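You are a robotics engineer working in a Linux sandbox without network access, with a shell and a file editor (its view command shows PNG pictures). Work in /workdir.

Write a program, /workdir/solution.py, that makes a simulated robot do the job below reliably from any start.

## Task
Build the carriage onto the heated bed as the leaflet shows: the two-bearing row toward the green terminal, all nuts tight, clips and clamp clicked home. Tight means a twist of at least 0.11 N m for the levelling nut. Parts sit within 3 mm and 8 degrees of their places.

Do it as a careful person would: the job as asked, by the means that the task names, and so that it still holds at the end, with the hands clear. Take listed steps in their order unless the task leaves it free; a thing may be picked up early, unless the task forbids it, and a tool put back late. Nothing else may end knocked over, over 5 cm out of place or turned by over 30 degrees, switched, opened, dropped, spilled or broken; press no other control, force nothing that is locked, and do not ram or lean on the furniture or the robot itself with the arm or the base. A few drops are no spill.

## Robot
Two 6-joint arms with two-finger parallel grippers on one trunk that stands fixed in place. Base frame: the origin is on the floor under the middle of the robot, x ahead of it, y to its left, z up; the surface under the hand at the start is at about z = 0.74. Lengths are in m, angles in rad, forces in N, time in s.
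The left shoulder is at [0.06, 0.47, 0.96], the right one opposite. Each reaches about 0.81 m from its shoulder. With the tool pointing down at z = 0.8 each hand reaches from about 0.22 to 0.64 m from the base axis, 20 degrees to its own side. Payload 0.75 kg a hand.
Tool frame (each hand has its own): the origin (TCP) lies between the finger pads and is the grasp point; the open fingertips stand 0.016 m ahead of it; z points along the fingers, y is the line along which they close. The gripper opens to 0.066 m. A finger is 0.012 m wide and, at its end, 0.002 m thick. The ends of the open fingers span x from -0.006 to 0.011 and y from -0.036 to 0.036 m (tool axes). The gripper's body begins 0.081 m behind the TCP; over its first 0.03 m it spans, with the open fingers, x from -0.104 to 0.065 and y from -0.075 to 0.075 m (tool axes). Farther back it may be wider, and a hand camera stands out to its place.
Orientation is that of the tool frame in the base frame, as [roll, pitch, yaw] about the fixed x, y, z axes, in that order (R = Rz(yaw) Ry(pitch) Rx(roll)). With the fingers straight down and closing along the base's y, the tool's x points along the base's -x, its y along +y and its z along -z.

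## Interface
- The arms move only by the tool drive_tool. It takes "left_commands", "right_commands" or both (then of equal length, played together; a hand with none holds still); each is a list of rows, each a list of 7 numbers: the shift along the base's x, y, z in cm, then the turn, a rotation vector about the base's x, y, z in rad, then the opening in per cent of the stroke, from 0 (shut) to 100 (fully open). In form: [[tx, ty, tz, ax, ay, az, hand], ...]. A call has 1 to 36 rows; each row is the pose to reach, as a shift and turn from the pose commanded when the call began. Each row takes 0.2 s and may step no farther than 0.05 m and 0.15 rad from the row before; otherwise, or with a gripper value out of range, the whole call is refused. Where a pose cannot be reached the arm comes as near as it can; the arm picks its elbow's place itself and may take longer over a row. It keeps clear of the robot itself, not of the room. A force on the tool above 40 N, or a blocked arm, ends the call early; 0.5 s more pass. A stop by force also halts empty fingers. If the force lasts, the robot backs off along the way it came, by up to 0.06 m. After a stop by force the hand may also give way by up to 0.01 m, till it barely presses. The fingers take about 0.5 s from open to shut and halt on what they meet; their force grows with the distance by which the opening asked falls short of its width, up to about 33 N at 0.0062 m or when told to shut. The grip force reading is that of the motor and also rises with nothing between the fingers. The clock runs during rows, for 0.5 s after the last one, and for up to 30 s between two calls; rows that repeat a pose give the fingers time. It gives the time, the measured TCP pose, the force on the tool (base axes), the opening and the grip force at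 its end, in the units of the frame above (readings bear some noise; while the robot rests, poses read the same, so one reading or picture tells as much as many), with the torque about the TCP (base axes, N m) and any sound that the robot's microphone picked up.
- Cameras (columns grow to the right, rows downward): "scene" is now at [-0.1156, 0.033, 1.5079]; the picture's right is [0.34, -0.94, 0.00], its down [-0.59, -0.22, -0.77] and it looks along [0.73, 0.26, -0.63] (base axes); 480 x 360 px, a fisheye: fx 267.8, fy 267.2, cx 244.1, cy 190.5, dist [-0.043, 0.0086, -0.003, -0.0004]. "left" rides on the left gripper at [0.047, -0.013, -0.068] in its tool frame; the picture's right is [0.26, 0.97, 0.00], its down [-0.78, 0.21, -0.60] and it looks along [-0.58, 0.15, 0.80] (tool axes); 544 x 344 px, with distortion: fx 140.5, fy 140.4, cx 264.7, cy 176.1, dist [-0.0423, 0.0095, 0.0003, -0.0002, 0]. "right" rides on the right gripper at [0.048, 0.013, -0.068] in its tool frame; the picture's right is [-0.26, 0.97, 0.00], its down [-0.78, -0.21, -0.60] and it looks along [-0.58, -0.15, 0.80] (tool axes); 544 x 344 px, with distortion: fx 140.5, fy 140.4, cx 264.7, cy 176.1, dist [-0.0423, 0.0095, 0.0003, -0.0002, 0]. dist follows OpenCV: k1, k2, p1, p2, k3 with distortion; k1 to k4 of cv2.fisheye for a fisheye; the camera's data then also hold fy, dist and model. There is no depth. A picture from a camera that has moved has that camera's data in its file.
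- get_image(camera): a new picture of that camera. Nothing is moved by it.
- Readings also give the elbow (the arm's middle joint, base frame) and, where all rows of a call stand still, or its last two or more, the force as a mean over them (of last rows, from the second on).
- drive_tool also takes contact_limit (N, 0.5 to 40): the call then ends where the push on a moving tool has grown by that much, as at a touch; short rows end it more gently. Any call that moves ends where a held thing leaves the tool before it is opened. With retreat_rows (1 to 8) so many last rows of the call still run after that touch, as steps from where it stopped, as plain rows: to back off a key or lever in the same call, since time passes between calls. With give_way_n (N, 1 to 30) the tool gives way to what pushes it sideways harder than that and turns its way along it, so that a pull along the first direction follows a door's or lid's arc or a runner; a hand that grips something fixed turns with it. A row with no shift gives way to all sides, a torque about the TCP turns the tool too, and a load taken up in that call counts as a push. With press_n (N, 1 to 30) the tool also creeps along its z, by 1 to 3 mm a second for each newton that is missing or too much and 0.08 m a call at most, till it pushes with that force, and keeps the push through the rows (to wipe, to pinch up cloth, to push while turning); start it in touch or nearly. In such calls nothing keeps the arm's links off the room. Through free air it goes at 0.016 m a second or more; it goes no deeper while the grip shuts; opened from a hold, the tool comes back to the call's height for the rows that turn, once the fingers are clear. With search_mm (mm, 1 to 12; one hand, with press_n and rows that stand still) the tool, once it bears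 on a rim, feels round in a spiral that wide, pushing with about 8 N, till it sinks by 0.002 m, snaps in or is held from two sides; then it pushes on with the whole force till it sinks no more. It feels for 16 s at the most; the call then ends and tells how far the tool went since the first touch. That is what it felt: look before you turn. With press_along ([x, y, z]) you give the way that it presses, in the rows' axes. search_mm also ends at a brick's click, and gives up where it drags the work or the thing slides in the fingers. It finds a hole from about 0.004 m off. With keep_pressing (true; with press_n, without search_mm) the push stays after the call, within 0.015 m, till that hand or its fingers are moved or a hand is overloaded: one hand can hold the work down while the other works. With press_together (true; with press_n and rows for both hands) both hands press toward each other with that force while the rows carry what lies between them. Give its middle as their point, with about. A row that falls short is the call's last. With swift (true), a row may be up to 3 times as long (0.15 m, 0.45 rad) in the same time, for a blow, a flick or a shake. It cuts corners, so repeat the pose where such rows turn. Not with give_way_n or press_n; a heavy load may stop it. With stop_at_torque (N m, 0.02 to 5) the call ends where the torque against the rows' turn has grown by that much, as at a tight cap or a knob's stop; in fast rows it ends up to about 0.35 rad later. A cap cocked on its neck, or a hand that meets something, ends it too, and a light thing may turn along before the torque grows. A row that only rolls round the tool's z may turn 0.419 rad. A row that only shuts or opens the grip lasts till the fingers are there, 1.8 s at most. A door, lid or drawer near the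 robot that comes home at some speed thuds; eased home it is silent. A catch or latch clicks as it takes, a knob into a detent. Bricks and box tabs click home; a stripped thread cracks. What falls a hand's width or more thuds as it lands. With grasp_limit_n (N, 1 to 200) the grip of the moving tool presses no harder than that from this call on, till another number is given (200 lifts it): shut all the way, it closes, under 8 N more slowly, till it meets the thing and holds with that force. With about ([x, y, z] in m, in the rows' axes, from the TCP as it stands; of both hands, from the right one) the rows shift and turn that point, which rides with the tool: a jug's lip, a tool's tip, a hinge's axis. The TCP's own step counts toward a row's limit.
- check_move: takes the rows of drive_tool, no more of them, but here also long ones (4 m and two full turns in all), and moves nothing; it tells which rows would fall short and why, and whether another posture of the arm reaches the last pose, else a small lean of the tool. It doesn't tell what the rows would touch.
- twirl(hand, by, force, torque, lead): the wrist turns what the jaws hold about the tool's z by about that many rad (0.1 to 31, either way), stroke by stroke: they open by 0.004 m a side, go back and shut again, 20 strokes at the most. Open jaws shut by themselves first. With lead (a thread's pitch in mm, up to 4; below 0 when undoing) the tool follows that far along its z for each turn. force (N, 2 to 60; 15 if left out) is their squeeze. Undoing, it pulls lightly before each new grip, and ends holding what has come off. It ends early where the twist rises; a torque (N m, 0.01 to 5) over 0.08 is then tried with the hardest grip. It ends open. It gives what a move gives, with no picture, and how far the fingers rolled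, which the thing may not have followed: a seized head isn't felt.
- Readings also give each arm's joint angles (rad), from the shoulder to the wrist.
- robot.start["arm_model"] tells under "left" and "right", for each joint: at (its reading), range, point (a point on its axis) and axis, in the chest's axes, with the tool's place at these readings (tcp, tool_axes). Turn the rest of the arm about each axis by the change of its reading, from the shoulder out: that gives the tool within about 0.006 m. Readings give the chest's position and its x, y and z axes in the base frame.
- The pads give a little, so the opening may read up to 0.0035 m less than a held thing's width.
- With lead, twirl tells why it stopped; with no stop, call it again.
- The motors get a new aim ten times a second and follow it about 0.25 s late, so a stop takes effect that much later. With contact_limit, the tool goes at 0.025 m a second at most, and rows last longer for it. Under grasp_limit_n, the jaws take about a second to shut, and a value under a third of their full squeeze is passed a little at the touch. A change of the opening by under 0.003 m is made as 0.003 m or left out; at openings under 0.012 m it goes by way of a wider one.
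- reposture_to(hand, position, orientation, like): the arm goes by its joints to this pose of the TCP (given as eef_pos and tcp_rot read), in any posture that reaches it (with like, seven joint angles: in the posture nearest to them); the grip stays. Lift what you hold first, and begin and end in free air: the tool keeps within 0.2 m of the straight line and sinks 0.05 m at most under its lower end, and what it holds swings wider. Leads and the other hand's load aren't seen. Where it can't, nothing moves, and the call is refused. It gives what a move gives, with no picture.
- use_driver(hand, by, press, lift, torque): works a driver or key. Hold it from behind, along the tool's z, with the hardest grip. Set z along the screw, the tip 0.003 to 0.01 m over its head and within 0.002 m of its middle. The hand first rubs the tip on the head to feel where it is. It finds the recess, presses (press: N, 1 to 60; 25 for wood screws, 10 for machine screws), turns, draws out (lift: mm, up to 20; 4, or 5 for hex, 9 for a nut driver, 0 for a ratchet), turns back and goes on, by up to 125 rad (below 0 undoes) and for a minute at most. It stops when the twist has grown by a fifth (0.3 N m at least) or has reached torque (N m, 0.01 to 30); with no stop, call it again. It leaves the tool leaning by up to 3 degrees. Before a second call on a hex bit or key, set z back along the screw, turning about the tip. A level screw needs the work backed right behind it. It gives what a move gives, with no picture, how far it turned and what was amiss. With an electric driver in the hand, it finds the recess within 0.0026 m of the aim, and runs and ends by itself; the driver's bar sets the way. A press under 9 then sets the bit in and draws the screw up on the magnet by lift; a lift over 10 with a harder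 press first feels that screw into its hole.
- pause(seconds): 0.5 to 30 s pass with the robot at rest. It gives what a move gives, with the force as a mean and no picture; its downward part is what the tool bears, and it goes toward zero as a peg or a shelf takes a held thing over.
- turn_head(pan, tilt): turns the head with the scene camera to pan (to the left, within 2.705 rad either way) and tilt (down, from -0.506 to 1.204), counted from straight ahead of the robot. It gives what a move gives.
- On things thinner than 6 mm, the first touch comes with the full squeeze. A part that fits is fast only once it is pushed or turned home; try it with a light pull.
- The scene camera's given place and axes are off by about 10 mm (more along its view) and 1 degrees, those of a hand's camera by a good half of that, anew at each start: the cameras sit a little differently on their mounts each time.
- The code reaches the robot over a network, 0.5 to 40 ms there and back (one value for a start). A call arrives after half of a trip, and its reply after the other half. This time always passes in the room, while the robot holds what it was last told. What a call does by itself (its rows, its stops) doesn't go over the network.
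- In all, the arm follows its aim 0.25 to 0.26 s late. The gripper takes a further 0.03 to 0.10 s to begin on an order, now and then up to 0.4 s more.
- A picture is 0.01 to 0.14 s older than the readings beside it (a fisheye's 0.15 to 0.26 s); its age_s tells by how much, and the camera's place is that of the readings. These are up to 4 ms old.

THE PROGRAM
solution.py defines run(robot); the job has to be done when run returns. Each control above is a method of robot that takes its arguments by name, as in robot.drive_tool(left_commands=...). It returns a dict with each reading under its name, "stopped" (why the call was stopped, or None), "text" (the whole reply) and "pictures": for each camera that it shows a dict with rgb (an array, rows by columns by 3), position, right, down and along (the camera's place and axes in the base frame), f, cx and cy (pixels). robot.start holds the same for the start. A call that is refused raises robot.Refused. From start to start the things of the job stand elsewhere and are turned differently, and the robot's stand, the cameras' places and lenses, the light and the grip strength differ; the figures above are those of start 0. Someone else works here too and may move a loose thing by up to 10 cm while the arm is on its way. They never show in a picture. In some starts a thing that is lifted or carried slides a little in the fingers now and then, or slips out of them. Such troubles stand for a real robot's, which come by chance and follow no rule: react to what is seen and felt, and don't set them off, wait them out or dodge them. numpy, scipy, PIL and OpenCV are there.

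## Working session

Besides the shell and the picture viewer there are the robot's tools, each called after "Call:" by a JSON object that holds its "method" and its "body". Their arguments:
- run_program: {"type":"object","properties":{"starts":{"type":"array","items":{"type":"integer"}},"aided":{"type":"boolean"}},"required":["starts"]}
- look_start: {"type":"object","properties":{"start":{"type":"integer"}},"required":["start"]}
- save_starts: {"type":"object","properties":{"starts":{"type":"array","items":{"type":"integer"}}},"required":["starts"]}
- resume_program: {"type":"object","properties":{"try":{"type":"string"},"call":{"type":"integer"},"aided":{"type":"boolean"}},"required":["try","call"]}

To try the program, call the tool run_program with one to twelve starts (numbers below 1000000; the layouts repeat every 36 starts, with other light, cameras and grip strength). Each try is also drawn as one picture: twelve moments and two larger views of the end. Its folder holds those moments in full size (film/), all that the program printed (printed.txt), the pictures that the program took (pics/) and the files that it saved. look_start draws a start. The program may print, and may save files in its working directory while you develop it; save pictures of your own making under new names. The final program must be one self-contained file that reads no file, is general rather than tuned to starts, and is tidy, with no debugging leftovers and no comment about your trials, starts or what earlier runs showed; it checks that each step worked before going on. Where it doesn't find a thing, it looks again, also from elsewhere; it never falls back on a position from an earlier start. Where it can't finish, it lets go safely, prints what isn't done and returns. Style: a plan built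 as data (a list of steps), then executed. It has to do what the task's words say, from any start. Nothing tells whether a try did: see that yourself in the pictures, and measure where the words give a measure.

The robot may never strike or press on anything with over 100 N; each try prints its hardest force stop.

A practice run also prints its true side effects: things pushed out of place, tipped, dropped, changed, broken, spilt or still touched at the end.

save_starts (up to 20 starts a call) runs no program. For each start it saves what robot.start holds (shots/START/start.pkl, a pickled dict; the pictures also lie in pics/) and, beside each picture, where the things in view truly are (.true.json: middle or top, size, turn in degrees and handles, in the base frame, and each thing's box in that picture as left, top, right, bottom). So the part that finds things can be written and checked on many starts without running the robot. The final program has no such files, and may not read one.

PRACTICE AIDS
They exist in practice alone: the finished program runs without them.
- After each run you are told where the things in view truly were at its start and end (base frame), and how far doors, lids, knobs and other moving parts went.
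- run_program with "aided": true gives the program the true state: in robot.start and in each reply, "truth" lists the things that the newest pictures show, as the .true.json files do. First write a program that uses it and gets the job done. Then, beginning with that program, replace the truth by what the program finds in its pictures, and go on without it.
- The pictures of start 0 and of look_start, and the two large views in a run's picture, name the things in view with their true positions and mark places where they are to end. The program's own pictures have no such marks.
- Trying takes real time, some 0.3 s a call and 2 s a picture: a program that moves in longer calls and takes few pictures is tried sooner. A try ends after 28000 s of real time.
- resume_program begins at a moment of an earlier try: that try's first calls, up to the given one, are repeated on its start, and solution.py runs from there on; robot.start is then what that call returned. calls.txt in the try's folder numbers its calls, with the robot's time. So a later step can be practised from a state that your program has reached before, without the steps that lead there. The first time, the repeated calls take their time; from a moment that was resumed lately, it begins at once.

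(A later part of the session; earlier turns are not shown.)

```bash
cd /workdir; cat src/e_bench.py
```

```text
# ---------------------------------------------------------------- how each part is held and where it belongs

LEANS = [0, 0.2, -0.2, 0.4, -0.4, 0.6, -0.6, 0.72, -0.72]
ALL_ROUND = [k * QUARTER + lean for k in range(4) for lean in LEANS]
ALONG_X, ALONG_Y, ALONG_Z = rot_z(QUARTER), np.eye(3), rot_of((QUARTER, 0, 0))
WIDE, NARROW = 0.015, 0.007                                  # the fingers' extra opening to take and to let go
Grasp = namedtuple("Grasp", "tool width opening wide narrow")


def pinches(closing, width, height, leans, depth=lambda lean: 0, aside=0):
    """Tool poses in a part's frame, the fingertips that deep beyond a point at a height on its z axis."""
    tools = [Pose((0, aside, height), closing @ rot_y(-lean) @ DOWN) @ Pose([0, 0, depth(lean)] - TIP) for lean in leans]
    opening = width + min(WIDE, 0.009 + width / 2)
    shapes = fingers(width, opening), fingers(width, width + NARROW)
    return [Grasp(tool, width, opening, *shapes) for tool in tools]


def down_to(below):
    """The depth at which a fingertip's lowest corner lies that far below the point."""
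    return lambda lean: (below - 0.006 * abs(np.sin(lean))) / np.cos(lean)


def turns(axis, count, flip=None):
    rounds = [Pose(R=rot_of(np.multiply(axis, 2 * np.pi * k / count))) for k in range(count)]
    return rounds + ([Pose(R=rot_of(np.multiply(flip, np.pi))) @ pose for pose in rounds] if flip else [])


class Fitting:
    """How a kind of part is mounted. Its seats lie on a base; one that is off catches on a rim above its seat."""

    def __init__(self, base, seats, height, rim, symmetries, grasps, regrasps=(), force=200, clicks=False):
        self.base, self.rim, self.symmetries, self.force, self.clicks = base, rim, symmetries, force, clicks
        self.seats = [Pose(seat).raised(height) for seat in seats]
        self.grasps, self.mounting = [*grasps, *regrasps], range(len(grasps))


MIDDLE = [np.zeros(3)]
NUT_TRAVEL = 0.0045
FITTINGS = {
    SPACER: Fitting(BED, SCREWS, 0.009, 0.037, turns(UP, 16, (1, 0, 0)),
                    pinches(ALONG_Y, 0.015, 0, LEANS + [0.85], down_to(0.0055))),
    PLATE: Fitting(BED, MIDDLE, 0.022, 0.018, [Pose()],
                   [grasp for closing in (ALONG_Y, rot_z(np.pi))
                    for grasp in pinches(closing, 0.004, 0.003, np.arange(-0.6, 0.65, 0.1), down_to(0.002))]),
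    NUT: Fitting(BED, SCREWS, 0.036, 0.0095, turns(UP, 16),
                 pinches(ALONG_Y, 0.039, 0.0035, LEANS + [0.85], down_to(0.006))),
    BEARING: Fitting(PLATE, CRADLES, 0.0115, 0.006, turns((1, 0, 0), 32, (0, 0, 1)),
                     pinches(ALONG_X, 0.045, 0, [0], lambda lean: 0.001), force=20),
    CLIP: Fitting(PLATE, CRADLES, 0.012, 0.009, turns(UP, 2), pinches(ALONG_Y, 0.029, 0.003, ALL_ROUND),
                  pinches(ALONG_X, 0.014, 0.007, ALL_ROUND) + pinches(ALONG_Z, 0.024, 0, ALL_ROUND, aside=0.0125)
                  + pinches(ALONG_Z.T, 0.024, 0, ALL_ROUND, aside=0.0125), clicks=True),
    CLAMP: Fitting(PLATE, MIDDLE, 0.009, 0.006, turns(UP, 2), pinches(ALONG_X, 0.030, 0.002, ALL_ROUND),
                   pinches(ALONG_Y, 0.012, 0.002, ALL_ROUND) + pinches(ALONG_Z, 0.018, 0, ALL_ROUND)
                   + pinches(ALONG_Z.T, 0.018, 0, ALL_ROUND), clicks=True)}


# ---------------------------------------------------------------- what stands on the table

def slab(x0, x1, y0, y1, z=0):
    return np.c_[rectangle(x0, x1, y0, y1), np.full(4, z)] / 1000


BED_SLAB, REST_SLAB, RACK_SLAB = slab(-90, 90, -90, 90, 1), slab(-50, 50, -50, 50, -3), slab(-56, 56, -20, 20)
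PLATE_SLABS = [slab(-57, 57, -47.5, 47.5), slab(57, 83, -83, 83), slab(-83, -57, -83, 83)]
BED_FIXTURES = [slab(-15, 15, 70, 82, 11)] + [slab(-2, 2, -2, 2, 37) + screw for screw in SCREWS]
PLATE_FIXTURES = [slab(-7, 7, -2, 2, 6)] + [cradle + block for cradle in CRADLES
                                            for block in (slab(-26, 26, -4, 4, 9), slab(-10, 10, -14, 14, 9), slab(-10, 10, -10, 10, 13))]
RACK_SEATS = [flat(x, 0, QUARTER, 0.0075) for x in (-0.04, 0, 0.04)]
PLATE.points, PLATE.radius, PLATE.rests = np.concatenate(PLATE_SLABS) - 0.003 * UP, 0.118, [flat(0, 0, 0, PLATE.top)]


class Part:
    """A part of the carriage; `seat` is the number of the seat that it is mounted on."""

    def __init__(self, kind, pose, seat=None):
        self.kind, self.pose, self.seat = kind, pose, seat
        self.moves, self.inspected, self.tight = 0, False, False


def cells(points):
    return (points[..., :2] - Map.XY[0, 0]) / Map.STEP


def at(layer, points):
    i, j = np.moveaxis(np.clip(np.round(cells(points)), 0, np.array(Map.X.shape) - 1).astype(int), -1, 0)
    return layer[i, j]


def heights_of(solids):
    """The map of the tops of convex solids, each given by points."""
    heights = np.zeros(Map.X.shape, np.float32)
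    for points in sorted(solids, key=lambda points: points[:, 2].max()):
        hull = cv2.convexHull(np.round(16 * cells(points)[:, ::-1]).astype(np.int32))
        cv2.fillConvexPoly(heights, hull, float(points[:, 2].max()), cv2.LINE_4, 4)
    return heights


def room_around(solids):
    """The map of the distances to the nearest solid."""
    return cv2.distanceTransform((heights_of(solids) == 0).astype(np.uint8), cv2.DIST_L2, 5) * Map.STEP


class Bench:
    """What is known of the things on the table."""

    def __init__(self, mat):
        self.mat, self.bed, self.rest, self.rack, self.plate, self.parts = mat, None, None, None, None, []

    def base(self, kind):
        return self.bed if FITTINGS[kind].base is BED else self.plate.pose

    def seat(self, kind, number):
        return self.base(kind) @ FITTINGS[kind].seats[number]

    def loose(self, kind=None):
        return [part for part in self.parts if part.seat is None and kind in (None, part.kind)]

    def mounted(self, kind=None):
        return [part for part in self.parts if part.seat is not None and kind in (None, part.kind)]

    def empty_seats(self, kind):
        return sorted(set(range(len(FITTINGS[kind].seats))) - {part.seat for part in self.mounted(kind)})

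    def shift_base(self, board, pose):
        """Note that the bed or the mounted plate, and so all that is built on it, is at this pose."""
        change = pose @ (self.bed if board is BED else self.plate.pose).inv()
        self.bed = change @ self.bed
        for part in self.mounted():
            part.pose = change @ part.pose

    def on_mat(self, points, margin=0.0):
        return (np.abs((self.mat.inv() @ points)[..., :2] - MAT_SIZE / 2) < MAT_SIZE / 2 + margin).all(-1)

    def solids(self, without=None, beside=None):
        """All solids, apart from one part and from the small ones that are centred on a point."""
        slabs = [self.bed @ BED_SLAB, self.rest @ REST_SLAB, self.rack @ RACK_SLAB]
        slabs += [self.plate.pose @ points for points in PLATE_SLABS if self.plate is not without]
        small = [self.bed @ points for points in BED_FIXTURES]
        small += [self.plate.pose @ points for points in PLATE_FIXTURES if self.plate is not without]
        small += [part.pose @ part.kind.points for part in self.parts if part not in (without, self.plate)]
        return slabs + [points for points in small if beside is None or norm((points.mean(0) - beside)[:2]) > 0.008]


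class Relief:
    """Judges how tight the room is for a gripper."""

    def __init__(self, mat, solids):
        heights = heights_of(solids)
        grown = [cv2.dilate(heights, cv2.getStructuringElement(cv2.MORPH_ELLIPSE, (n, n))) for n in (3, 9)]
        self.layers, self.to_mat = np.dstack([heights] + grown), mat.inv()

    def crowding(self, tool, shape):
        body = (tool @ BODY) - 0.005 * UP
        points = np.r_[tool @ shape, body]
        touching, tight, near = (at(self.layers, points) - points[:, 2:]).max(0)
        if touching > 0.002 or points[:, 2].min() < TABLE + 0.001:
            return np.inf
        x, y, z = (self.to_mat @ body).T
        beyond = np.maximum(x - MAT_SIZE[0], np.abs(y - MAT_SIZE[1] / 2) - MAT_SIZE[1] / 2 - 0.04)
        return (np.clip(tight / 0.004, 0, 1.2) + 0.3 * np.clip(near / 0.005, 0, 1)
                + 8 * max(0, (2.5 * beyond - z).max()))


# ---------------------------------------------------------------- planning the moves of parts

Move = namedtuple("Move", "cost arm grasp pick place")
SIGHT = np.array([-0.47, 0, 0.88])                           # from a hand's camera to what the hand holds
DETOUR = 0.9                                                 # the cost of putting a part down on the way


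def options(arms, relief, kind, pose, grasps=None, mounting=False):
    """For each arm and grasp that can serve a part at this pose, the least cost and the tool's pose."""
    fitting, found = FITTINGS[kind], {}
    turned = [pose @ symmetry for symmetry in fitting.symmetries]
    for number, frame in product(range(len(fitting.grasps)) if grasps is None else grasps, turned):
        grasp = fitting.grasps[number]
        tool = frame @ grasp.tool
        if -tool.R[2, 2] < np.cos(0.87) or abs(tool.R[2, 1]) > 0.12:
            continue
        slant = 0.5 * (1 - tool.R[2, 2] ** 2) + 0.6 * mounting * (1 - (tool.R[2] @ SIGHT) ** 2)
        costs = {arm: arm.strain(tool) + slant for arm in arms}
        costs = {arm: cost for arm, cost in costs.items() if cost < found.get((arm, number), [np.inf])[0]}
        crowding = relief.crowding(tool, grasp.narrow if mounting else grasp.wide) if costs else np.inf
        for arm, cost in costs.items():
            if cost + crowding < found.get((arm, number), [np.inf])[0]:
                found[arm, number] = (cost + crowding, tool)
    return found


def ways_to_take(arms, bench, part):
    return options(arms, Relief(bench.mat, bench.solids(None, part.pose.p)), part.kind, part.pose)


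def ways_to_mount(arms, bench, kind, pose):
    return options(arms, Relief(bench.mat, bench.solids(None, pose.p)), kind, pose, FITTINGS[kind].mounting, True)


def cheapest(kind, picks, places):
    moves = [Move(picks[key][0] + places[key][0], key[0], FITTINGS[kind].grasps[key[1]], picks[key][1], places[key][1])
             for key in picks if key in places]
    return min(moves, key=lambda move: move.cost, default=Move(np.inf, None, None, None, None))


def free_spots(bench, part, keep_free, count=6):
    """Places on the mat with room around them, spread out, the handier ones first."""
    room = room_around(bench.solids(part) + keep_free)
    points = np.dstack([Map.XY, 0 * Map.X])[::5, ::5].reshape(-1, 3)
    points = points[bench.on_mat(points, -0.03) & (at(room, points) > part.kind.radius + 0.012)]
    reach = np.min([norm((points - shoulder)[:, :2]) for shoulder in SHOULDER.values()], 0)
    costs = (norm((points - part.pose.p)[:, :2]) + np.abs(points[:, 1]) + 4 * np.maximum(0, np.abs(reach - 0.45) - 0.08)
             + 15 * np.maximum(0, part.kind.radius + 0.04 - at(room, points)))
    spots = []
    for point in points[np.argsort(costs)]:
        if len(spots) < count and all(norm(point - spot) > 0.06 for spot in spots):
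            spots.append(point)
    return spots


def plan_set_down(arms, bench, part, picks, places=None, keep_free=()):
    """The best move to a free spot, from where the part can go on to one of the places, if any are given."""
    kind, relief = part.kind, Relief(bench.mat, bench.solids(part))
    spots = [bench.rest.p * [1, 1, 0]] if kind is PLATE else free_spots(bench, part, list(keep_free))
    grasps = sorted({number for _, number in [*picks, *(places or [])]})
    best = Move(np.inf, None, None, None, None)
    for (rank, spot), rest in product(enumerate(spots), kind.rests[:2] if places else kind.rests[:1]):
        for turn in turns(UP, 1 if len(sliding(kind, rest)) == 2 else 4 if kind is PLATE else 12):
            pose = Pose(spot, turn.R @ (bench.rest.R if kind is PLATE else np.eye(3))) @ rest
            there = options(arms, relief, kind, pose, grasps)
            move = cheapest(kind, picks, there)
            onward = min(cheapest(kind, there, places).cost, 4) if places else 0
            cost = move.cost + onward + 0.04 * rank + DETOUR
            best = move._replace(cost=cost) if cost < best.cost else best
    return best


def plan_mounting(arms, bench, kind):
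    """The next part of a kind, its move, and the seat that this leads to (None if it is only set down anew)."""
    parts, seats = bench.loose(kind), bench.empty_seats(kind)
    if not parts:
        raise Trouble(f"no {kind.name} is in sight")
    picks = [ways_to_take(arms, bench, part) for part in parts]
    places = [ways_to_mount(arms, bench, kind, bench.seat(kind, seat)) for seat in seats]
    moves = [[cheapest(kind, a, b) for b in places] for a in picks]
    costs = np.array([[min(move.cost, 4) if a else 9 for move in row] for row, a in zip(moves, picks)])
    i, k = min(zip(*linear_sum_assignment(costs)), key=lambda pair: costs[pair])
    move, seat = moves[i][k], seats[k]
    if move.cost > DETOUR + 0.6 and picks[i] and places[k]:
        detour = plan_set_down(arms, bench, parts[i], picks[i], places[k])
        move, seat = (detour, None) if detour.cost + 0.3 * parts[i].moves < move.cost else (move, seat)
    if move.arm is None:
        raise Trouble(f"no way was found to move a {kind.name}")
    return parts[i], move, seat


# ---------------------------------------------------------------- planning where the bed is worked on

UPRIGHT_REACH = 0.59                                         # from a shoulder, with the fingers straight down
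BED_RIM = outline(BED_SLAB, 0.01)[:, 0]
SCREW_GRASPS = (pinches(ALONG_Y, 0.004, 0.031, [0.4, 0.6, 0.8], down_to(0.006))
                + pinches(rot_z(np.pi), 0.004, 0.031, [-0.25, -0.45, -0.65], down_to(0.006)))
Haul = namedtuple("Haul", "path grips")


def screw_reach(bed):
    return np.min([norm((bed @ SCREWS - shoulder)[:, :2]) for shoulder in SHOULDER.values()], 0)


def reserved(path):
    """What the bed sweeps on its path, and some room for the hands around its end."""
    return [pose @ BED_SLAB for pose in path] + [path[-1] @ slab(-98, 98, -98, 98)]


def in_the_way(bench, path):
    room = room_around(reserved(path))
    return [part for part in bench.loose() if part.kind not in (PLATE, BEARING)
            and at(room, part.pose @ part.kind.points).min() < 0.01]


def screw_grips(arm, relief, points):
    """The costs and the tool's poses for leading a screw's top along points."""
    grips = []
    for grasp, aside in product(SCREW_GRASPS, (0.3, -0.3, 0.7, -0.7)):
        tools = [flat(*point[:2], arm.outward(points.mean(0)) + aside, point[2]) @ grasp.tool for point in points]
        grips.append((max(arm.strain(tool) + relief.crowding(tool, grasp.wide) for tool in tools[::4]), tools))
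    return [grip for grip in grips if grip[0] < np.inf]


def gap_between(a, b):
    return cKDTree(a @ BODY).query(b @ BODY)[0].min()


def plan_haul(arms, bench):
    """A path for the bed to where every nut can be turned from above, with a screw for each hand to lead it by."""
    bed, tall = bench.bed, np.concatenate(BED_FIXTURES)
    low_room = room_around([bench.rest @ REST_SLAB, bench.rack @ RACK_SLAB])
    hand_room = room_around([bench.rack @ slab(-40, 40, -20, 20)])
    high_room = room_around([bench.plate.pose @ points for points in PLATE_SLABS if bench.plate.seat is None])
    loose = np.array([part.pose.p for part in bench.loose() if part.kind not in (PLATE, BEARING)]).reshape(-1, 3)
    square, hauls = bed.yaw - wrap(bed.yaw, QUARTER), []
    for x, y, turn in product(np.arange(0.33, 0.47, 0.01), np.arange(-0.14, 0.15, 0.01), np.arange(-0.6, 0.65, 0.1)):
        goal = flat(x, y, square + turn, bed.p[2])
        reach, overhang = screw_reach(goal).max(), -0.02 - (bench.mat.inv() @ (goal @ BED_SLAB))[:, 0].min()
        if reach > UPRIGHT_REACH or overhang > 0.045:
            continue
        for bend in (1, 0.6, 1.7, 0.35, 3):
            shares = np.linspace(0, 1, 13)
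            path = [flat(*(bed.p + (goal.p - bed.p) * [s ** max(1, bend), s ** max(1, 1 / bend), 0])[:2], bed.yaw + s * wrap(goal.yaw - bed.yaw), bed.p[2])
                    for s in shares]
            gaps = np.array([min(at(low_room, pose @ BED_RIM).min(), at(high_room, pose @ tall).min()) for pose in path])
            if (gaps >= np.minimum(0.008, gaps[0] - 0.002 + 0.01 * shares)).all():
                crowd = (np.min([np.abs(pose.inv() @ loose)[:, :2].max(1) for pose in path], 0) < 0.115).sum()
                hauls.append((2 * norm(goal.p - bed.p) + 0.5 * abs(wrap(goal.yaw - bed.yaw)) + 0.15 * crowd + 4 * abs(y)
                              + 25 * max(0, reach - 0.565) + 20 * max(0, overhang) + 30 * max(0, 0.02 - gaps[4:].min())
                              + 80 * max(0, 0.03 - at(hand_room, goal @ BED_RIM).min()), path))
                break
    relief = Relief(bench.mat, [points for points in bench.solids() if (np.abs(bed.inv() @ points)[:, :2] > 0.093).any()])
    plate_picks = ways_to_take(arms, bench, bench.plate)
    for _, path in sorted(hauls, key=lambda haul: haul[0])[:60]:
        plate_places = options(arms, Relief(bench.mat, []), PLATE, path[-1] @ FITTINGS[PLATE].seats[0])
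        if bench.plate.seat is None and cheapest(PLATE, plate_picks, plate_places).cost > 2:
            continue
        tracks = [np.array([pose @ screw for pose in path]) for screw in SCREWS]
        pairs = [(tracks[i], tracks[k]) for i, k in product(range(4), repeat=2)
                 if (i - k) % 2 and ((tracks[i] - tracks[k])[:, 1] * arms[0].sign).min() > 0.06]
        choices = [choice for pair in pairs for choice in product(*map(screw_grips, arms, [relief] * 2, pair))]
        for (_, one), (_, other) in sorted(choices, key=lambda choice: choice[0][0] + choice[1][0]):
            if min(map(gap_between, one[::4], other[::4])) > 0.04:
                return Haul(path, [one, other])
    raise Trouble("no way was found to draw the bed nearer")
```

```bash
cd /workdir; cat src/f_job.py
```

```text
# ---------------------------------------------------------------- the work

# For the left arm, mirrored for the right: x, y, z, the camera's heading, the lean and its heading.
VIEWS = [(0.36, 0.3, 0.87, 0.8, 0, 0), (0.38, 0.2, 0.86, 0, 0, 0), (0.40, 0.2, 0.86, 0, -0.4, 0),
         (0.40, 0.15, 0.86, 1.5, 0.4, 1.5), (0.40, 0.15, 0.86, 1.5, 0.5, -1.5), (0.38, 0.05, 0.86, 1.3, 0, 0),
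         (0.38, 0.05, 0.86, 0, 0, 0), (0.5, 0, 0.86, 0.6, 0.55, -0.8), (0.5, 0, 0.86, -0.8, 0.55, -0.8),
         (0.56, 0.05, 0.86, -2, 0.6, -0.7), (0.45, 0.2, 0.86, -3, 0, 0), (0.38, 0.2, 0.86, -1.5, 0, 0)]
SEEK = [np.zeros(3)] + [radius * heading(2 * np.pi * k / count + QUARTER) for radius, count in ((0.0013, 6), (0.0026, 12))
                        for k in np.arange(count).reshape(2, -1).T.ravel()]
NUT_HEIGHT, NUT_OPENING, NUT_FORCE, NUT_STROKE, NUT_TWIST = 0.0415, 0.052, 12, 2.85, 0.22
GRID = np.dstack([Map.XY, 0 * Map.X + TABLE])


class Job:
    def __init__(self, robot):
        self.robot, self.bench = robot, None
        self.arms = [Arm(robot, side) for side in ("right", "left")]

    # ------------------------------------------------------------ looking

    def park(self, arm):
        rest = tool_pose((0.25, 0.38 * arm.sign, 0.99), 0)
        if norm(arm.pose.p - rest.p) > 0.03:
            arm.travel(rest)

    def use(self, arm):
        self.park(self.arms[self.arms[0] is arm])
        return arm

    def look(self, arm):
        return arm.look(self.bench.mat)

    def tour(self, arm, mat):
        """Pictures of the arm's half of the table."""
        low, high = mat.p[1] + 0.03, mat.p[1] + MAT_SIZE[1] - 0.03
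        poses = [tool_pose((x, np.clip(arm.sign * y, low, high), z), arm.sign * yaw, lean, arm.sign * toward)
                 for x, y, z, yaw, lean, toward in VIEWS]
        for x, inset, yaw in ((0.3, 0.15, -0.2), (0.31, 0.03, 0), (0.18, 0.03, 0.3), (0.05, 0.03, 0)):
            point = mat @ [x, MAT_SIZE[1] / 2 + arm.sign * (MAT_SIZE[1] / 2 - inset), 0.125]
            leaning = (tool_pose(point, arm.sign * yaw, lean, arm.outward(point)) for lean in (0, 0.2, 0.4, 0.6))
            poses += [pose for pose in leaning if arm.slack(pose) > 0.2][:1]
        self.use(arm).opening, shots = STROKE, []
        for pose in poses:
            arm.travel(pose, rest=1)
            shots.append(arm.look(mat))
        self.park(arm)
        return shots

    def get_ready(self):
        """Find the mat, gauge the arms on its lines and take stock."""
        for arm in self.arms:
            self.park(arm)
        for pan, tilt in ((0, 0.9), (0.3, 0.8), (-0.3, 0.8)):
            self.robot.turn_head(pan=pan, tilt=tilt)
            mat = find_mat(Shot(self.robot.get_image(camera="scene")["pictures"]["scene"]))
            if mat:
                break
        else:
            raise Trouble("the mat is not in sight")
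        shots = {arm.side: self.tour(arm, mat) for arm in self.arms}
        mat, share = calibrate([arm.rig for arm in self.arms], shots, mat)
        say("mat", mat.p, mat.yaw, share)  #D
        if share < 0.6:
            raise Trouble("the arms could not be gauged on the mat")
        self.bench = Bench(mat)
        self.robot.keep("survey", shots)  #D
        self.take_stock(sum(shots.values(), []))

    def find_board(self, board, shots, last, tops):
        """A board's pose: where it was last, or else wherever it shows."""
        if last:
            pose, share = board.fit(shots, last, leeway(0.005, 0, 0, 0.05))
            say("board again", board.name, mm(pose.p - last.p), round(share, 2))  #D
            if share > 0.45:
                return pose
        for top in tops:
            guess, match = board.locate(Map.mosaic(shots, top)[0], self.bench.on_mat(GRID, 0.02))
            if guess:
                pose, share = board.fit(shots, flat(*guess.p[:2], guess.yaw, top), leeway(0.01, 0, 0, 0.1))
                say("board", board.name, mm(pose.p), np.degrees(pose.yaw).round(1), round(match, 2), round(share, 2))  #D
                if share > 0.3:
                    return pose
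        raise Trouble(f"the {board.name} is not in sight")

    def take_stock(self, shots):
        """Find the bed, the plate, the rack and all loose parts."""
        bench = self.bench
        if bench.mounted(PLATE):
            bench.shift_base(PLATE, self.find_board(PLATE, shots, bench.plate.pose, [bench.plate.pose.p[2]]))
        else:
            bed = self.find_board(BED, shots, bench.bed, [BED.top])
            bench.bed = bench.bed or bed
            bench.shift_base(BED, bed)
            bench.plate = Part(PLATE, self.find_board(PLATE, shots, bench.plate and bench.plate.pose, [PLATE.top]))
            bench.rest = bench.rest or bench.plate.pose
        bench.rack = self.find_board(RACK, shots, bench.rack, [RACK.top])
        bench.parts = bench.mounted() + ([] if bench.mounted(PLATE) else [bench.plate])
        region = bench.on_mat(GRID, 0.045) | bench.on_mat(GRID - bench.mat.R[:, 0] * 0.07, 0.04)
        mosaic = Map.mosaic(shots, TABLE + 0.01)[0]
        for kind in KINDS:
            wanted = kind.count - len(bench.mounted(kind))
            known = [(part.pose.p, part.kind.radius + 0.005) for part in bench.parts if part.kind.colour is kind.colour]
            found = []
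            if kind is BEARING:
                found = [kind.fit(clearest(shots, pose.p, 0.015, 4), pose, leeway(0.002, 0, 0, 0))
                         for pose in (bench.rack @ seat for seat in RACK_SEATS)]
                found = sorted(found, key=lambda t: -t[1])
            else:
                for rests in (kind.rests[:1], kind.rests):
                    if wanted and sum(fit > 0.9 for _, fit in found) < wanted:
                        found = find_parts(kind, shots, mosaic, region, known, rests)
            say("stock", kind.name, wanted, [(round(f, 2), *mm(p.p)[:2], self.robot.off(kind, p.p)) for p, f in found])  #D
            bench.parts += [Part(kind, pose) for pose, _ in found[:wanted]]

    def inspect(self, part):
        """Tell the clamp's socket from its slot by close looks at both."""
        relief, shots = Relief(self.bench.mat, self.bench.solids()), []
        along = np.arctan2(part.pose.R[1, 2], part.pose.R[0, 2])
        for yaw in (along, along + np.pi):
            poses = [tool_pose(part.pose.p + 0.03 * UP, yaw + aside, lean) @ Pose(-TIP)
                     for aside in (0, 0.5, -0.5) for lean in (0.7, 0.5, 0.25, 0, -0.3, -0.6)]
            cost, arm, pose = min(((arm.strain(pose) + relief.crowding(pose, fingers(0.05)) + 0.05 * (i % 6) + 0.2 * (i > 5), arm, pose)
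                                   for arm in self.arms for i, pose in enumerate(poses)), key=lambda option: option[0])
            if cost < np.inf:
                self.use(arm).opening = 0.05
                arm.travel(pose, rest=1)
                shots.append(self.look(arm))
        ways = [part.pose, part.pose @ Pose(R=rot_y(np.pi))]
        fits = [[CLAMP.fit([shot], pose, sliding(CLAMP, pose))[1] for shot in shots] for pose in ways]
        say("inspect", np.round(fits, 4).tolist(), [self.robot.askew(CLAMP, pose) for pose in ways])  #D
        if np.max(fits, initial=0) < 0.8:
            raise Trouble("the clamp is no longer where it was")
        part.pose, part.inspected = ways[np.argmin(np.log(1.001 - np.array(fits)).sum(1))], True

    def check_hold(self, arm, shot):
        """See where the part sits in the fingers."""
        kind, tool = arm.load.kind, arm.pose
        motions = np.array([np.r_[0.003 * np.cross(tool.R[:, 1], UP), 0, 0, 0], np.r_[0.002 * tool.R[:, 1], 0, 0, 0],
                            np.r_[0.0012 * UP, 0, 0, 0]])
        pose, fit = kind.fit([shot], tool @ arm.hold, leeway(0.002, 0.001, 0.02, 0.02) if kind is PLATE else motions)
        say(f"  [{self.robot.n}] hold", kind.name, round(fit, 2), mm(pose.p - (tool @ arm.hold).p), "w", arm.width, self.robot.off(kind, pose.p))  #D
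        if arm.width < 0.002 or fit < 0.4 and kind is not BEARING:
            raise Trouble(f"the {kind.name} is not in the fingers as it should be")
        if kind is not BEARING:
            arm.hold = tool.inv() @ pose
        shot.hide(pose @ kind.points)

    def check_base(self, board, shots):
        """See where the bed or the mounted plate is."""
        bench = self.bench
        for shot, part in product(shots, bench.mounted()):
            for points in [part.kind.points] if part.kind is not PLATE else PLATE_SLABS if board is BED else []:
                shot.hide(part.pose @ points)
        last = bench.bed if board is BED else bench.plate.pose
        pose, share = board.fit(shots, last, leeway(0.003, 0, 0, 0.02), (6, 4, 3, 2))
        say(f"  [{self.robot.n}] base", board.name, round(share, 2), mm(pose.p - last.p), np.degrees(wrap(pose.yaw - last.yaw)).round(2), self.robot.off(board, pose.p))  #D
        if share < 0.35:
            raise Trouble(f"the {board.name} is no longer where it was")
        if board is BED:
            bench.bed = pose
        else:
            bench.plate.pose = pose

    # ------------------------------------------------------------ taking and setting down

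    def take(self, part, move):
        arm, kind, hold = self.use(move.arm), part.kind, move.pick.inv() @ part.pose
        say(f"[{self.robot.n}] take", kind.name, arm.side, mm(part.pose.p), round(move.cost, 2), "leans", lean_of(move.pick), lean_of(move.place))  #D
        arm.opening = move.grasp.opening
        arm.travel(move.pick.raised(0.06))
        arm.rehearse(move.pick.raised(0.045))
        shot = self.look(arm)
        pose, fit = kind.fit([shot], part.pose, leeway(0.004, 0, 0, 0.03) if kind is PLATE else sliding(kind, part.pose))
        say(f"  [{self.robot.n}] hover", round(fit, 2), mm(pose.p - part.pose.p), self.robot.off(kind, pose.p))  #D
        if kind is BEARING and norm(self.bench.rack.p - part.pose.p) < 0.05:
            rack, fit = RACK.fit([shot], self.bench.rack, leeway(0.003, 0, 0, 0.03), (6, 4, 3, 2))
            pose = min((rack @ seat for seat in RACK_SEATS), key=lambda seat: norm(seat.p - part.pose.p))
            say("    rack", round(fit, 2), mm(pose.p - part.pose.p), self.robot.off(kind, pose.p))  #D
        if fit < (0.4 if kind in (PLATE, BEARING) else 0.8):
            raise Trouble(f"a {kind.name} is no longer where it was")
        part.pose, goal = pose, pose @ hold.inv()
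        arm.dip(goal, 0.024)
        show(arm, goal, "down")  #D
        if arm.pose.p[2] > goal.p[2] + 0.004:
            raise Trouble(f"the fingers did not get down beside a {kind.name}")
        if abs(arm.grip(0, FITTINGS[kind].force) - move.grasp.width) > 0.004:
            show(arm, goal, "bad grip")  #D
            raise Trouble(f"the grip on a {kind.name} failed")
        x, _, z = arm.pose.inv() @ pose.p
        arm.load, arm.hold = part, Pose((x, hold.p[1], z), hold.R)
        arm.move(arm.pose.raised(0.02), above(arm.pose), step=0.015)

    def let_go(self, arm):
        arm.grip(min(STROKE, arm.width + NARROW))
        arm.load = None
        arm.move(arm.pose.raised(0.012), step=0.006)

    def set_down(self, arm, pose):
        part, goal = arm.load, pose @ arm.hold.inv()
        arm.travel(goal.raised(0.03))
        arm.rehearse(goal.raised(0.012))
        arm.dip(goal, 0.008)
        show(arm, goal, "set down")  #D
        part.pose, part.moves = pose.shifted((arm.pose.p - goal.p) * [1, 1, 0]), part.moves + 1
        self.let_go(arm)

    def shift(self, part, move):
        """Take a part and set it down elsewhere."""
        if move.arm is None:
            raise Trouble(f"no way was found to move a {part.kind.name}")
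        pose = move.place @ move.pick.inv() @ part.pose
        self.take(part, move)
        self.set_down(move.arm, pose)

    # ------------------------------------------------------------ the bed

    def draw_bed(self):
        """Clear a way and draw the bed to where its nuts can be turned from above."""
        bench = self.bench
        for _ in range(3):
            if screw_reach(bench.bed).max() < UPRIGHT_REACH + 0.003:
                return
            haul, planned = plan_haul(self.arms, bench), bench.bed
            say("haul", mm(haul.path[-1].p), np.degrees(haul.path[-1].yaw).round(), [lean_of(g[0]) for g in haul.grips])  #D
            for part in in_the_way(bench, haul.path):
                picks = ways_to_take(self.arms, bench, part)
                self.shift(part, plan_set_down(self.arms, bench, part, picks, keep_free=reserved(haul.path)))
            self.lead_bed(haul, planned)
        raise Trouble("the bed did not come within reach")

    def lead_bed(self, haul, planned):
        starts = []
        for arm, tools in zip(self.arms, haul.grips):
            arm.opening = 0.02
            arm.travel(above(tools[0]).shifted([0, 0.09 * arm.sign, 0.02]))
        for arm, tools in zip(self.arms, haul.grips):
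            arm.move(above(tools[0]))
            arm.rehearse(tools[0].raised(0.03))
            self.check_base(BED, [self.look(arm)])
            starts.append(self.bench.bed @ planned.inv() @ tools[0])
            arm.dip(starts[-1], 0.018)
            show(arm, starts[-1], "at screw")  #D
        for arm in self.arms:
            if not 0.0015 < arm.grip(0, 15) < 0.008:
                raise Trouble("the grip on a screw of the bed failed")
        paths = {arm: [arm.joints_for(a.toward(b, share)) + arm.bias for a, b in zip([start] + tools[1:], tools[1:]) for share in (0.5, 1)]
                 for arm, start, tools in zip(self.arms, starts, haul.grips)}
        for _ in range(2):
            aims = {arm: arm.aims(paths[arm]) for arm in self.arms}
            count = max(map(len, aims.values()))
            stopped = drive(self.robot, {arm: rows + rows[-1:] * (count - len(rows)) for arm, rows in aims.items()})
            for arm, tools in zip(self.arms, haul.grips): show(arm, tools[-1], "hauled")  #D
            if stopped:
                raise Trouble(f"the bed did not follow: {stopped}")
            paths = {arm: [paths[arm][-1] + arm.joints_for(tools[-1]) - arm.joints] for arm, tools in zip(self.arms, haul.grips)}
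        for arm in self.arms:
            arm.relax()
            arm.grip(0.016)
        self.bench.shift_base(BED, haul.path[-1])
        shots = []
        for arm in self.arms:
            arm.move(above(arm.pose), rest=1)
            shots.append(self.look(arm))
        self.bench.shift_base(BED, self.find_board(BED, shots, self.bench.bed, [BED.top]))
        for arm in self.arms:
            arm.move(arm.pose.shifted([0, 0.09 * arm.sign, 0.02]))

    # ------------------------------------------------------------ mounting

    def mount(self, kind, count):
        """Go on until that many parts of a kind are mounted."""
        bench = self.bench
        for _ in range(8):
            if len(bench.mounted(kind)) >= count:
                return
            for part in bench.loose(kind) if kind is CLAMP else []:
                if not part.inspected:
                    self.inspect(part)
            part, move, seat = plan_mounting(self.arms, bench, kind)
            if seat is None:
                self.shift(part, move)
                continue
            way_round = bench.seat(kind, seat).inv() @ move.place @ move.pick.inv() @ part.pose
            if kind is PLATE:
                self.use(move.arm).travel(above(move.place), rest=1)
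                self.check_base(BED, [self.look(move.arm)])
            self.take(part, move)
            self.insert(move.arm, seat, way_round)
        raise Trouble(f"no {kind.name} came to lie so that it could be mounted")

    def insert(self, arm, seat, way_round):
        bench, part = self.bench, arm.load
        kind, fitting = part.kind, FITTINGS[part.kind]

        def tool(height):
            return (bench.seat(kind, seat) @ way_round).raised(height) @ arm.hold.inv()

        def height():
            return (arm.pose @ arm.hold).p[2] - bench.seat(kind, seat).p[2]

        arm.travel(above(tool(fitting.rim + 0.03)), rest=1, step=0.02 if kind is PLATE else 0.03)
        shots = [self.look(arm)]
        shots[0].hide(arm.pose @ arm.hold @ kind.points)
        arm.rehearse(tool(fitting.rim + 0.008), 2)
        shots.append(self.look(arm))
        self.check_hold(arm, shots[1])
        if kind is not PLATE:
            self.check_base(fitting.base, shots)
        arm.sounds, unloaded = "", arm.force[2]
        for offset in SEEK:
            arm.dip(tool(fitting.rim - 0.006).shifted(offset), 0.010)
            say(f"  [{self.robot.n}] tap", mm(offset)[:2], "h", mm(height()), "xy", mm(arm.pose.p - tool(0).p)[:2], "F", (arm.force[2] - unloaded).round(1), self.robot.gap(kind, seat))  #D
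            if height() < fitting.rim - 0.003:
                if fitting.rim > 0.006:
                    arm.lower(tool(-0.001).shifted(offset))
                    say(f"  [{self.robot.n}] low h", mm(height()), "F", (arm.force[2] - unloaded).round(1), self.robot.gap(kind, seat))  #D
                if height() < 0.0035 and (not fitting.clicks or self.press_home(arm, unloaded)):
                    break
                arm.move(tool(fitting.rim + 0.008), step=0.006)
        else:
            raise Trouble(f"a {kind.name} did not go onto its seat")
        self.let_go(arm)
        part.pose, part.seat = bench.seat(kind, seat), seat
        arm.move(arm.pose.raised(0.035), rest=1)
        self.check_seated(part, [self.look(arm)])

    def press_home(self, arm, unloaded):
        """Press harder step by step until the part clicks; gives whether it did."""
        for _ in range(10):
            if arm.sounds or arm.force[2] - unloaded > 28 or arm.press(4):
                break
            say(f"  [{self.robot.n}] press F", (arm.force[2] - unloaded).round(1), mm(arm.pose.p), arm.sounds)  #D
        arm.relax()
        return max(map(arm.sounds.rfind, ("snap", "click"))) > arm.sounds.rfind("pop")

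    def check_seated(self, part, shots):
        kind = part.kind
        pose, fit = kind.fit(shots, part.pose, leeway(0.003, 0.001, 0, 0.02) if kind is PLATE else leeway(0.004, 0, 0, 0))
        say(f"  [{self.robot.n}] seated", kind.name, round(fit, 2), mm(pose.p - part.pose.p), self.robot.gap(kind, part.seat))  #D
        if kind is not BEARING and (fit < 0.4 or norm(pose.p - part.pose.p) > 0.004):
            part.seat = None
            raise Trouble(f"a {kind.name} does not sit on its seat")
        if kind is PLATE:
            part.pose = pose

    # ------------------------------------------------------------ tightening

    def tighten(self, seat):
        """Turn a nut down stroke by stroke, until the twist at the wrist shows that it is tight."""
        nut = next(part for part in self.bench.mounted(NUT) if part.seat == seat)
        if nut.tight:
            return
        self.draw_bed()
        arm = self.use(min(self.arms, key=lambda arm: norm((nut.pose.p - SHOULDER[arm.side])[:2])))

        def tool():
            upright = tool_pose((*nut.pose.p[:2], self.bench.bed.p[2] + NUT_HEIGHT), 0)
            return arm.rig.tool(arm.joints_for(upright) * (1 - ROLL) - NUT_STROKE * ROLL)

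        arm.opening, twists = NUT_OPENING, []
        arm.travel(tool().raised(0.04))
        arm.rehearse(tool().raised(0.024))
        for stroke in range(16):
            pose, fit = NUT.fit([self.look(arm)], nut.pose, sliding(NUT, nut.pose))
            if fit < 0.7:
                raise Trouble("a nut is no longer where it was")
            nut.pose = pose
            if norm(arm.pose.p - tool().p) > 0.0015:
                arm.dip(tool(), 0.006 if stroke else 0.018)
            arm.relax(0.3)
            show(arm, tool(), f"stroke {stroke} fit {fit:.2f}")  #D
            arm.grip(0, NUT_FORCE)
            stopped = arm.roll(NUT_STROKE, stop_at_torque=0.15)
            free = np.median(twists or [0.1])
            say(f"  [{self.robot.n}] rolled", arm.joints[5].round(2), "twist", arm.twist.round(2), "free", round(free, 2), mm(arm.pose.p - tool().p), arm.width, self.robot.gap(NUT, seat))  #D
            twists += [] if stopped else [arm.twist]
            while stopped and arm.twist - free < NUT_TWIST and arm.aim[5] < NUT_STROKE - 0.1:
                arm.roll(arm.aim[5] + 0.15)
                say(f"  [{self.robot.n}] creep", arm.joints[5].round(2), "twist", arm.twist.round(2), self.robot.gap(NUT, seat))  #D
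            lowest = self.bench.seat(NUT, seat).p[2] - NUT_TRAVEL
            nut.pose.p[2] = max(lowest, nut.pose.p[2] - (arm.joints[5] + NUT_STROKE) * 0.0007 / (2 * np.pi))
            nut.tight = arm.twist - free >= NUT_TWIST and nut.pose.p[2] < lowest + 0.0012
            arm.grip(NUT_OPENING)
            if nut.tight:
                arm.move(arm.pose.raised(0.03), step=0.01)
                return
            arm.roll(-NUT_STROKE)
        raise Trouble("a nut did not come tight")

    # ------------------------------------------------------------ finishing, and starting afresh after trouble

    def finish(self):
        """Look the carriage over and take the hands away."""
        bench, shots = self.bench, []
        for arm in self.arms:
            self.use(arm).opening = STROKE
            outward = arm.outward(bench.bed.p)
            for aside in (-0.7, 0.7):
                arm.travel(tool_pose(bench.bed.p - 0.04 * heading(outward) + 0.08 * UP, outward + aside, 0.3, outward), rest=1)
                shots.append(self.look(arm))
            self.park(arm)
        for part in bench.mounted():
            if part.kind is not SPACER:
                self.check_seated(part, shots)

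    def clear_hands(self):
        """Set down what is held, open the fingers and take the arms away."""
        for arm in self.arms:
            arm.relax()
            if arm.load and arm.width > 0.002:
                self.put_back(arm)
            elif arm.opening < arm.width or arm.opening == 0:
                self.let_go(arm)
            arm.load = None
            arm.move(above(arm.pose))
        for arm in self.arms:
            self.park(arm)

    def put_back(self, arm):
        self.set_down(arm, arm.load.pose)

    def recover(self):
        self.clear_hands()
        if self.bench:
            self.take_stock([shot for arm in self.arms for shot in self.tour(arm, self.bench.mat)])


PLAN = [("look over the table", Job.get_ready),
        ("draw the bed within reach", Job.draw_bed),
        *[(f"put on spacer {n}", Job.mount, SPACER, n) for n in (1, 2, 3, 4)],
        ("put on the plate", Job.mount, PLATE, 1),
        *[(f"put on nut {n}", Job.mount, NUT, n) for n in (1, 2, 3, 4)],
        *[(f"tighten nut {seat + 1}", Job.tighten, seat) for seat in (0, 2, 1, 3)],
        *[(f"lay in bearing {n}", Job.mount, BEARING, n) for n in (1, 2, 3)],
        *[(f"click home clip {n}", Job.mount, CLIP, n) for n in (1, 2, 3)],
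        ("click home the belt clamp", Job.mount, CLAMP, 1),
        ("check the carriage", Job.finish)]
ATTEMPTS = 4


def run(robot):
    robot = Rec(robot)  #D
    job = robot.restored() or Job(robot)  #D
    #F job = Job(robot)
    for number, (title, action, *details) in enumerate(PLAN):
        if number < robot.first: continue  #D
        robot.checkpoint(job, number, title)  #D
        if number >= robot.last: return robot.save()  #D
        for attempt in range(ATTEMPTS):
            try:
                if attempt:
                    job.recover()
                action(job, *details)
                break
            except (Trouble, robot.Refused) as trouble:
                print(f"{title}: {trouble}")
                say(f"TROUBLE [{robot.n}] {title}: {trouble}")  #D
                if robot.strict: return robot.save()  #D
        else:
            try:
                job.clear_hands()
            except (Trouble, robot.Refused) as trouble:
                print(f"the hands could not be taken away: {trouble}")
            print("Not done:", "; ".join(step[0] for step in PLAN[number:]))
            return robot.save()  #D
            #F return
    print("The carriage is built.")
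    robot.save()  #D
```

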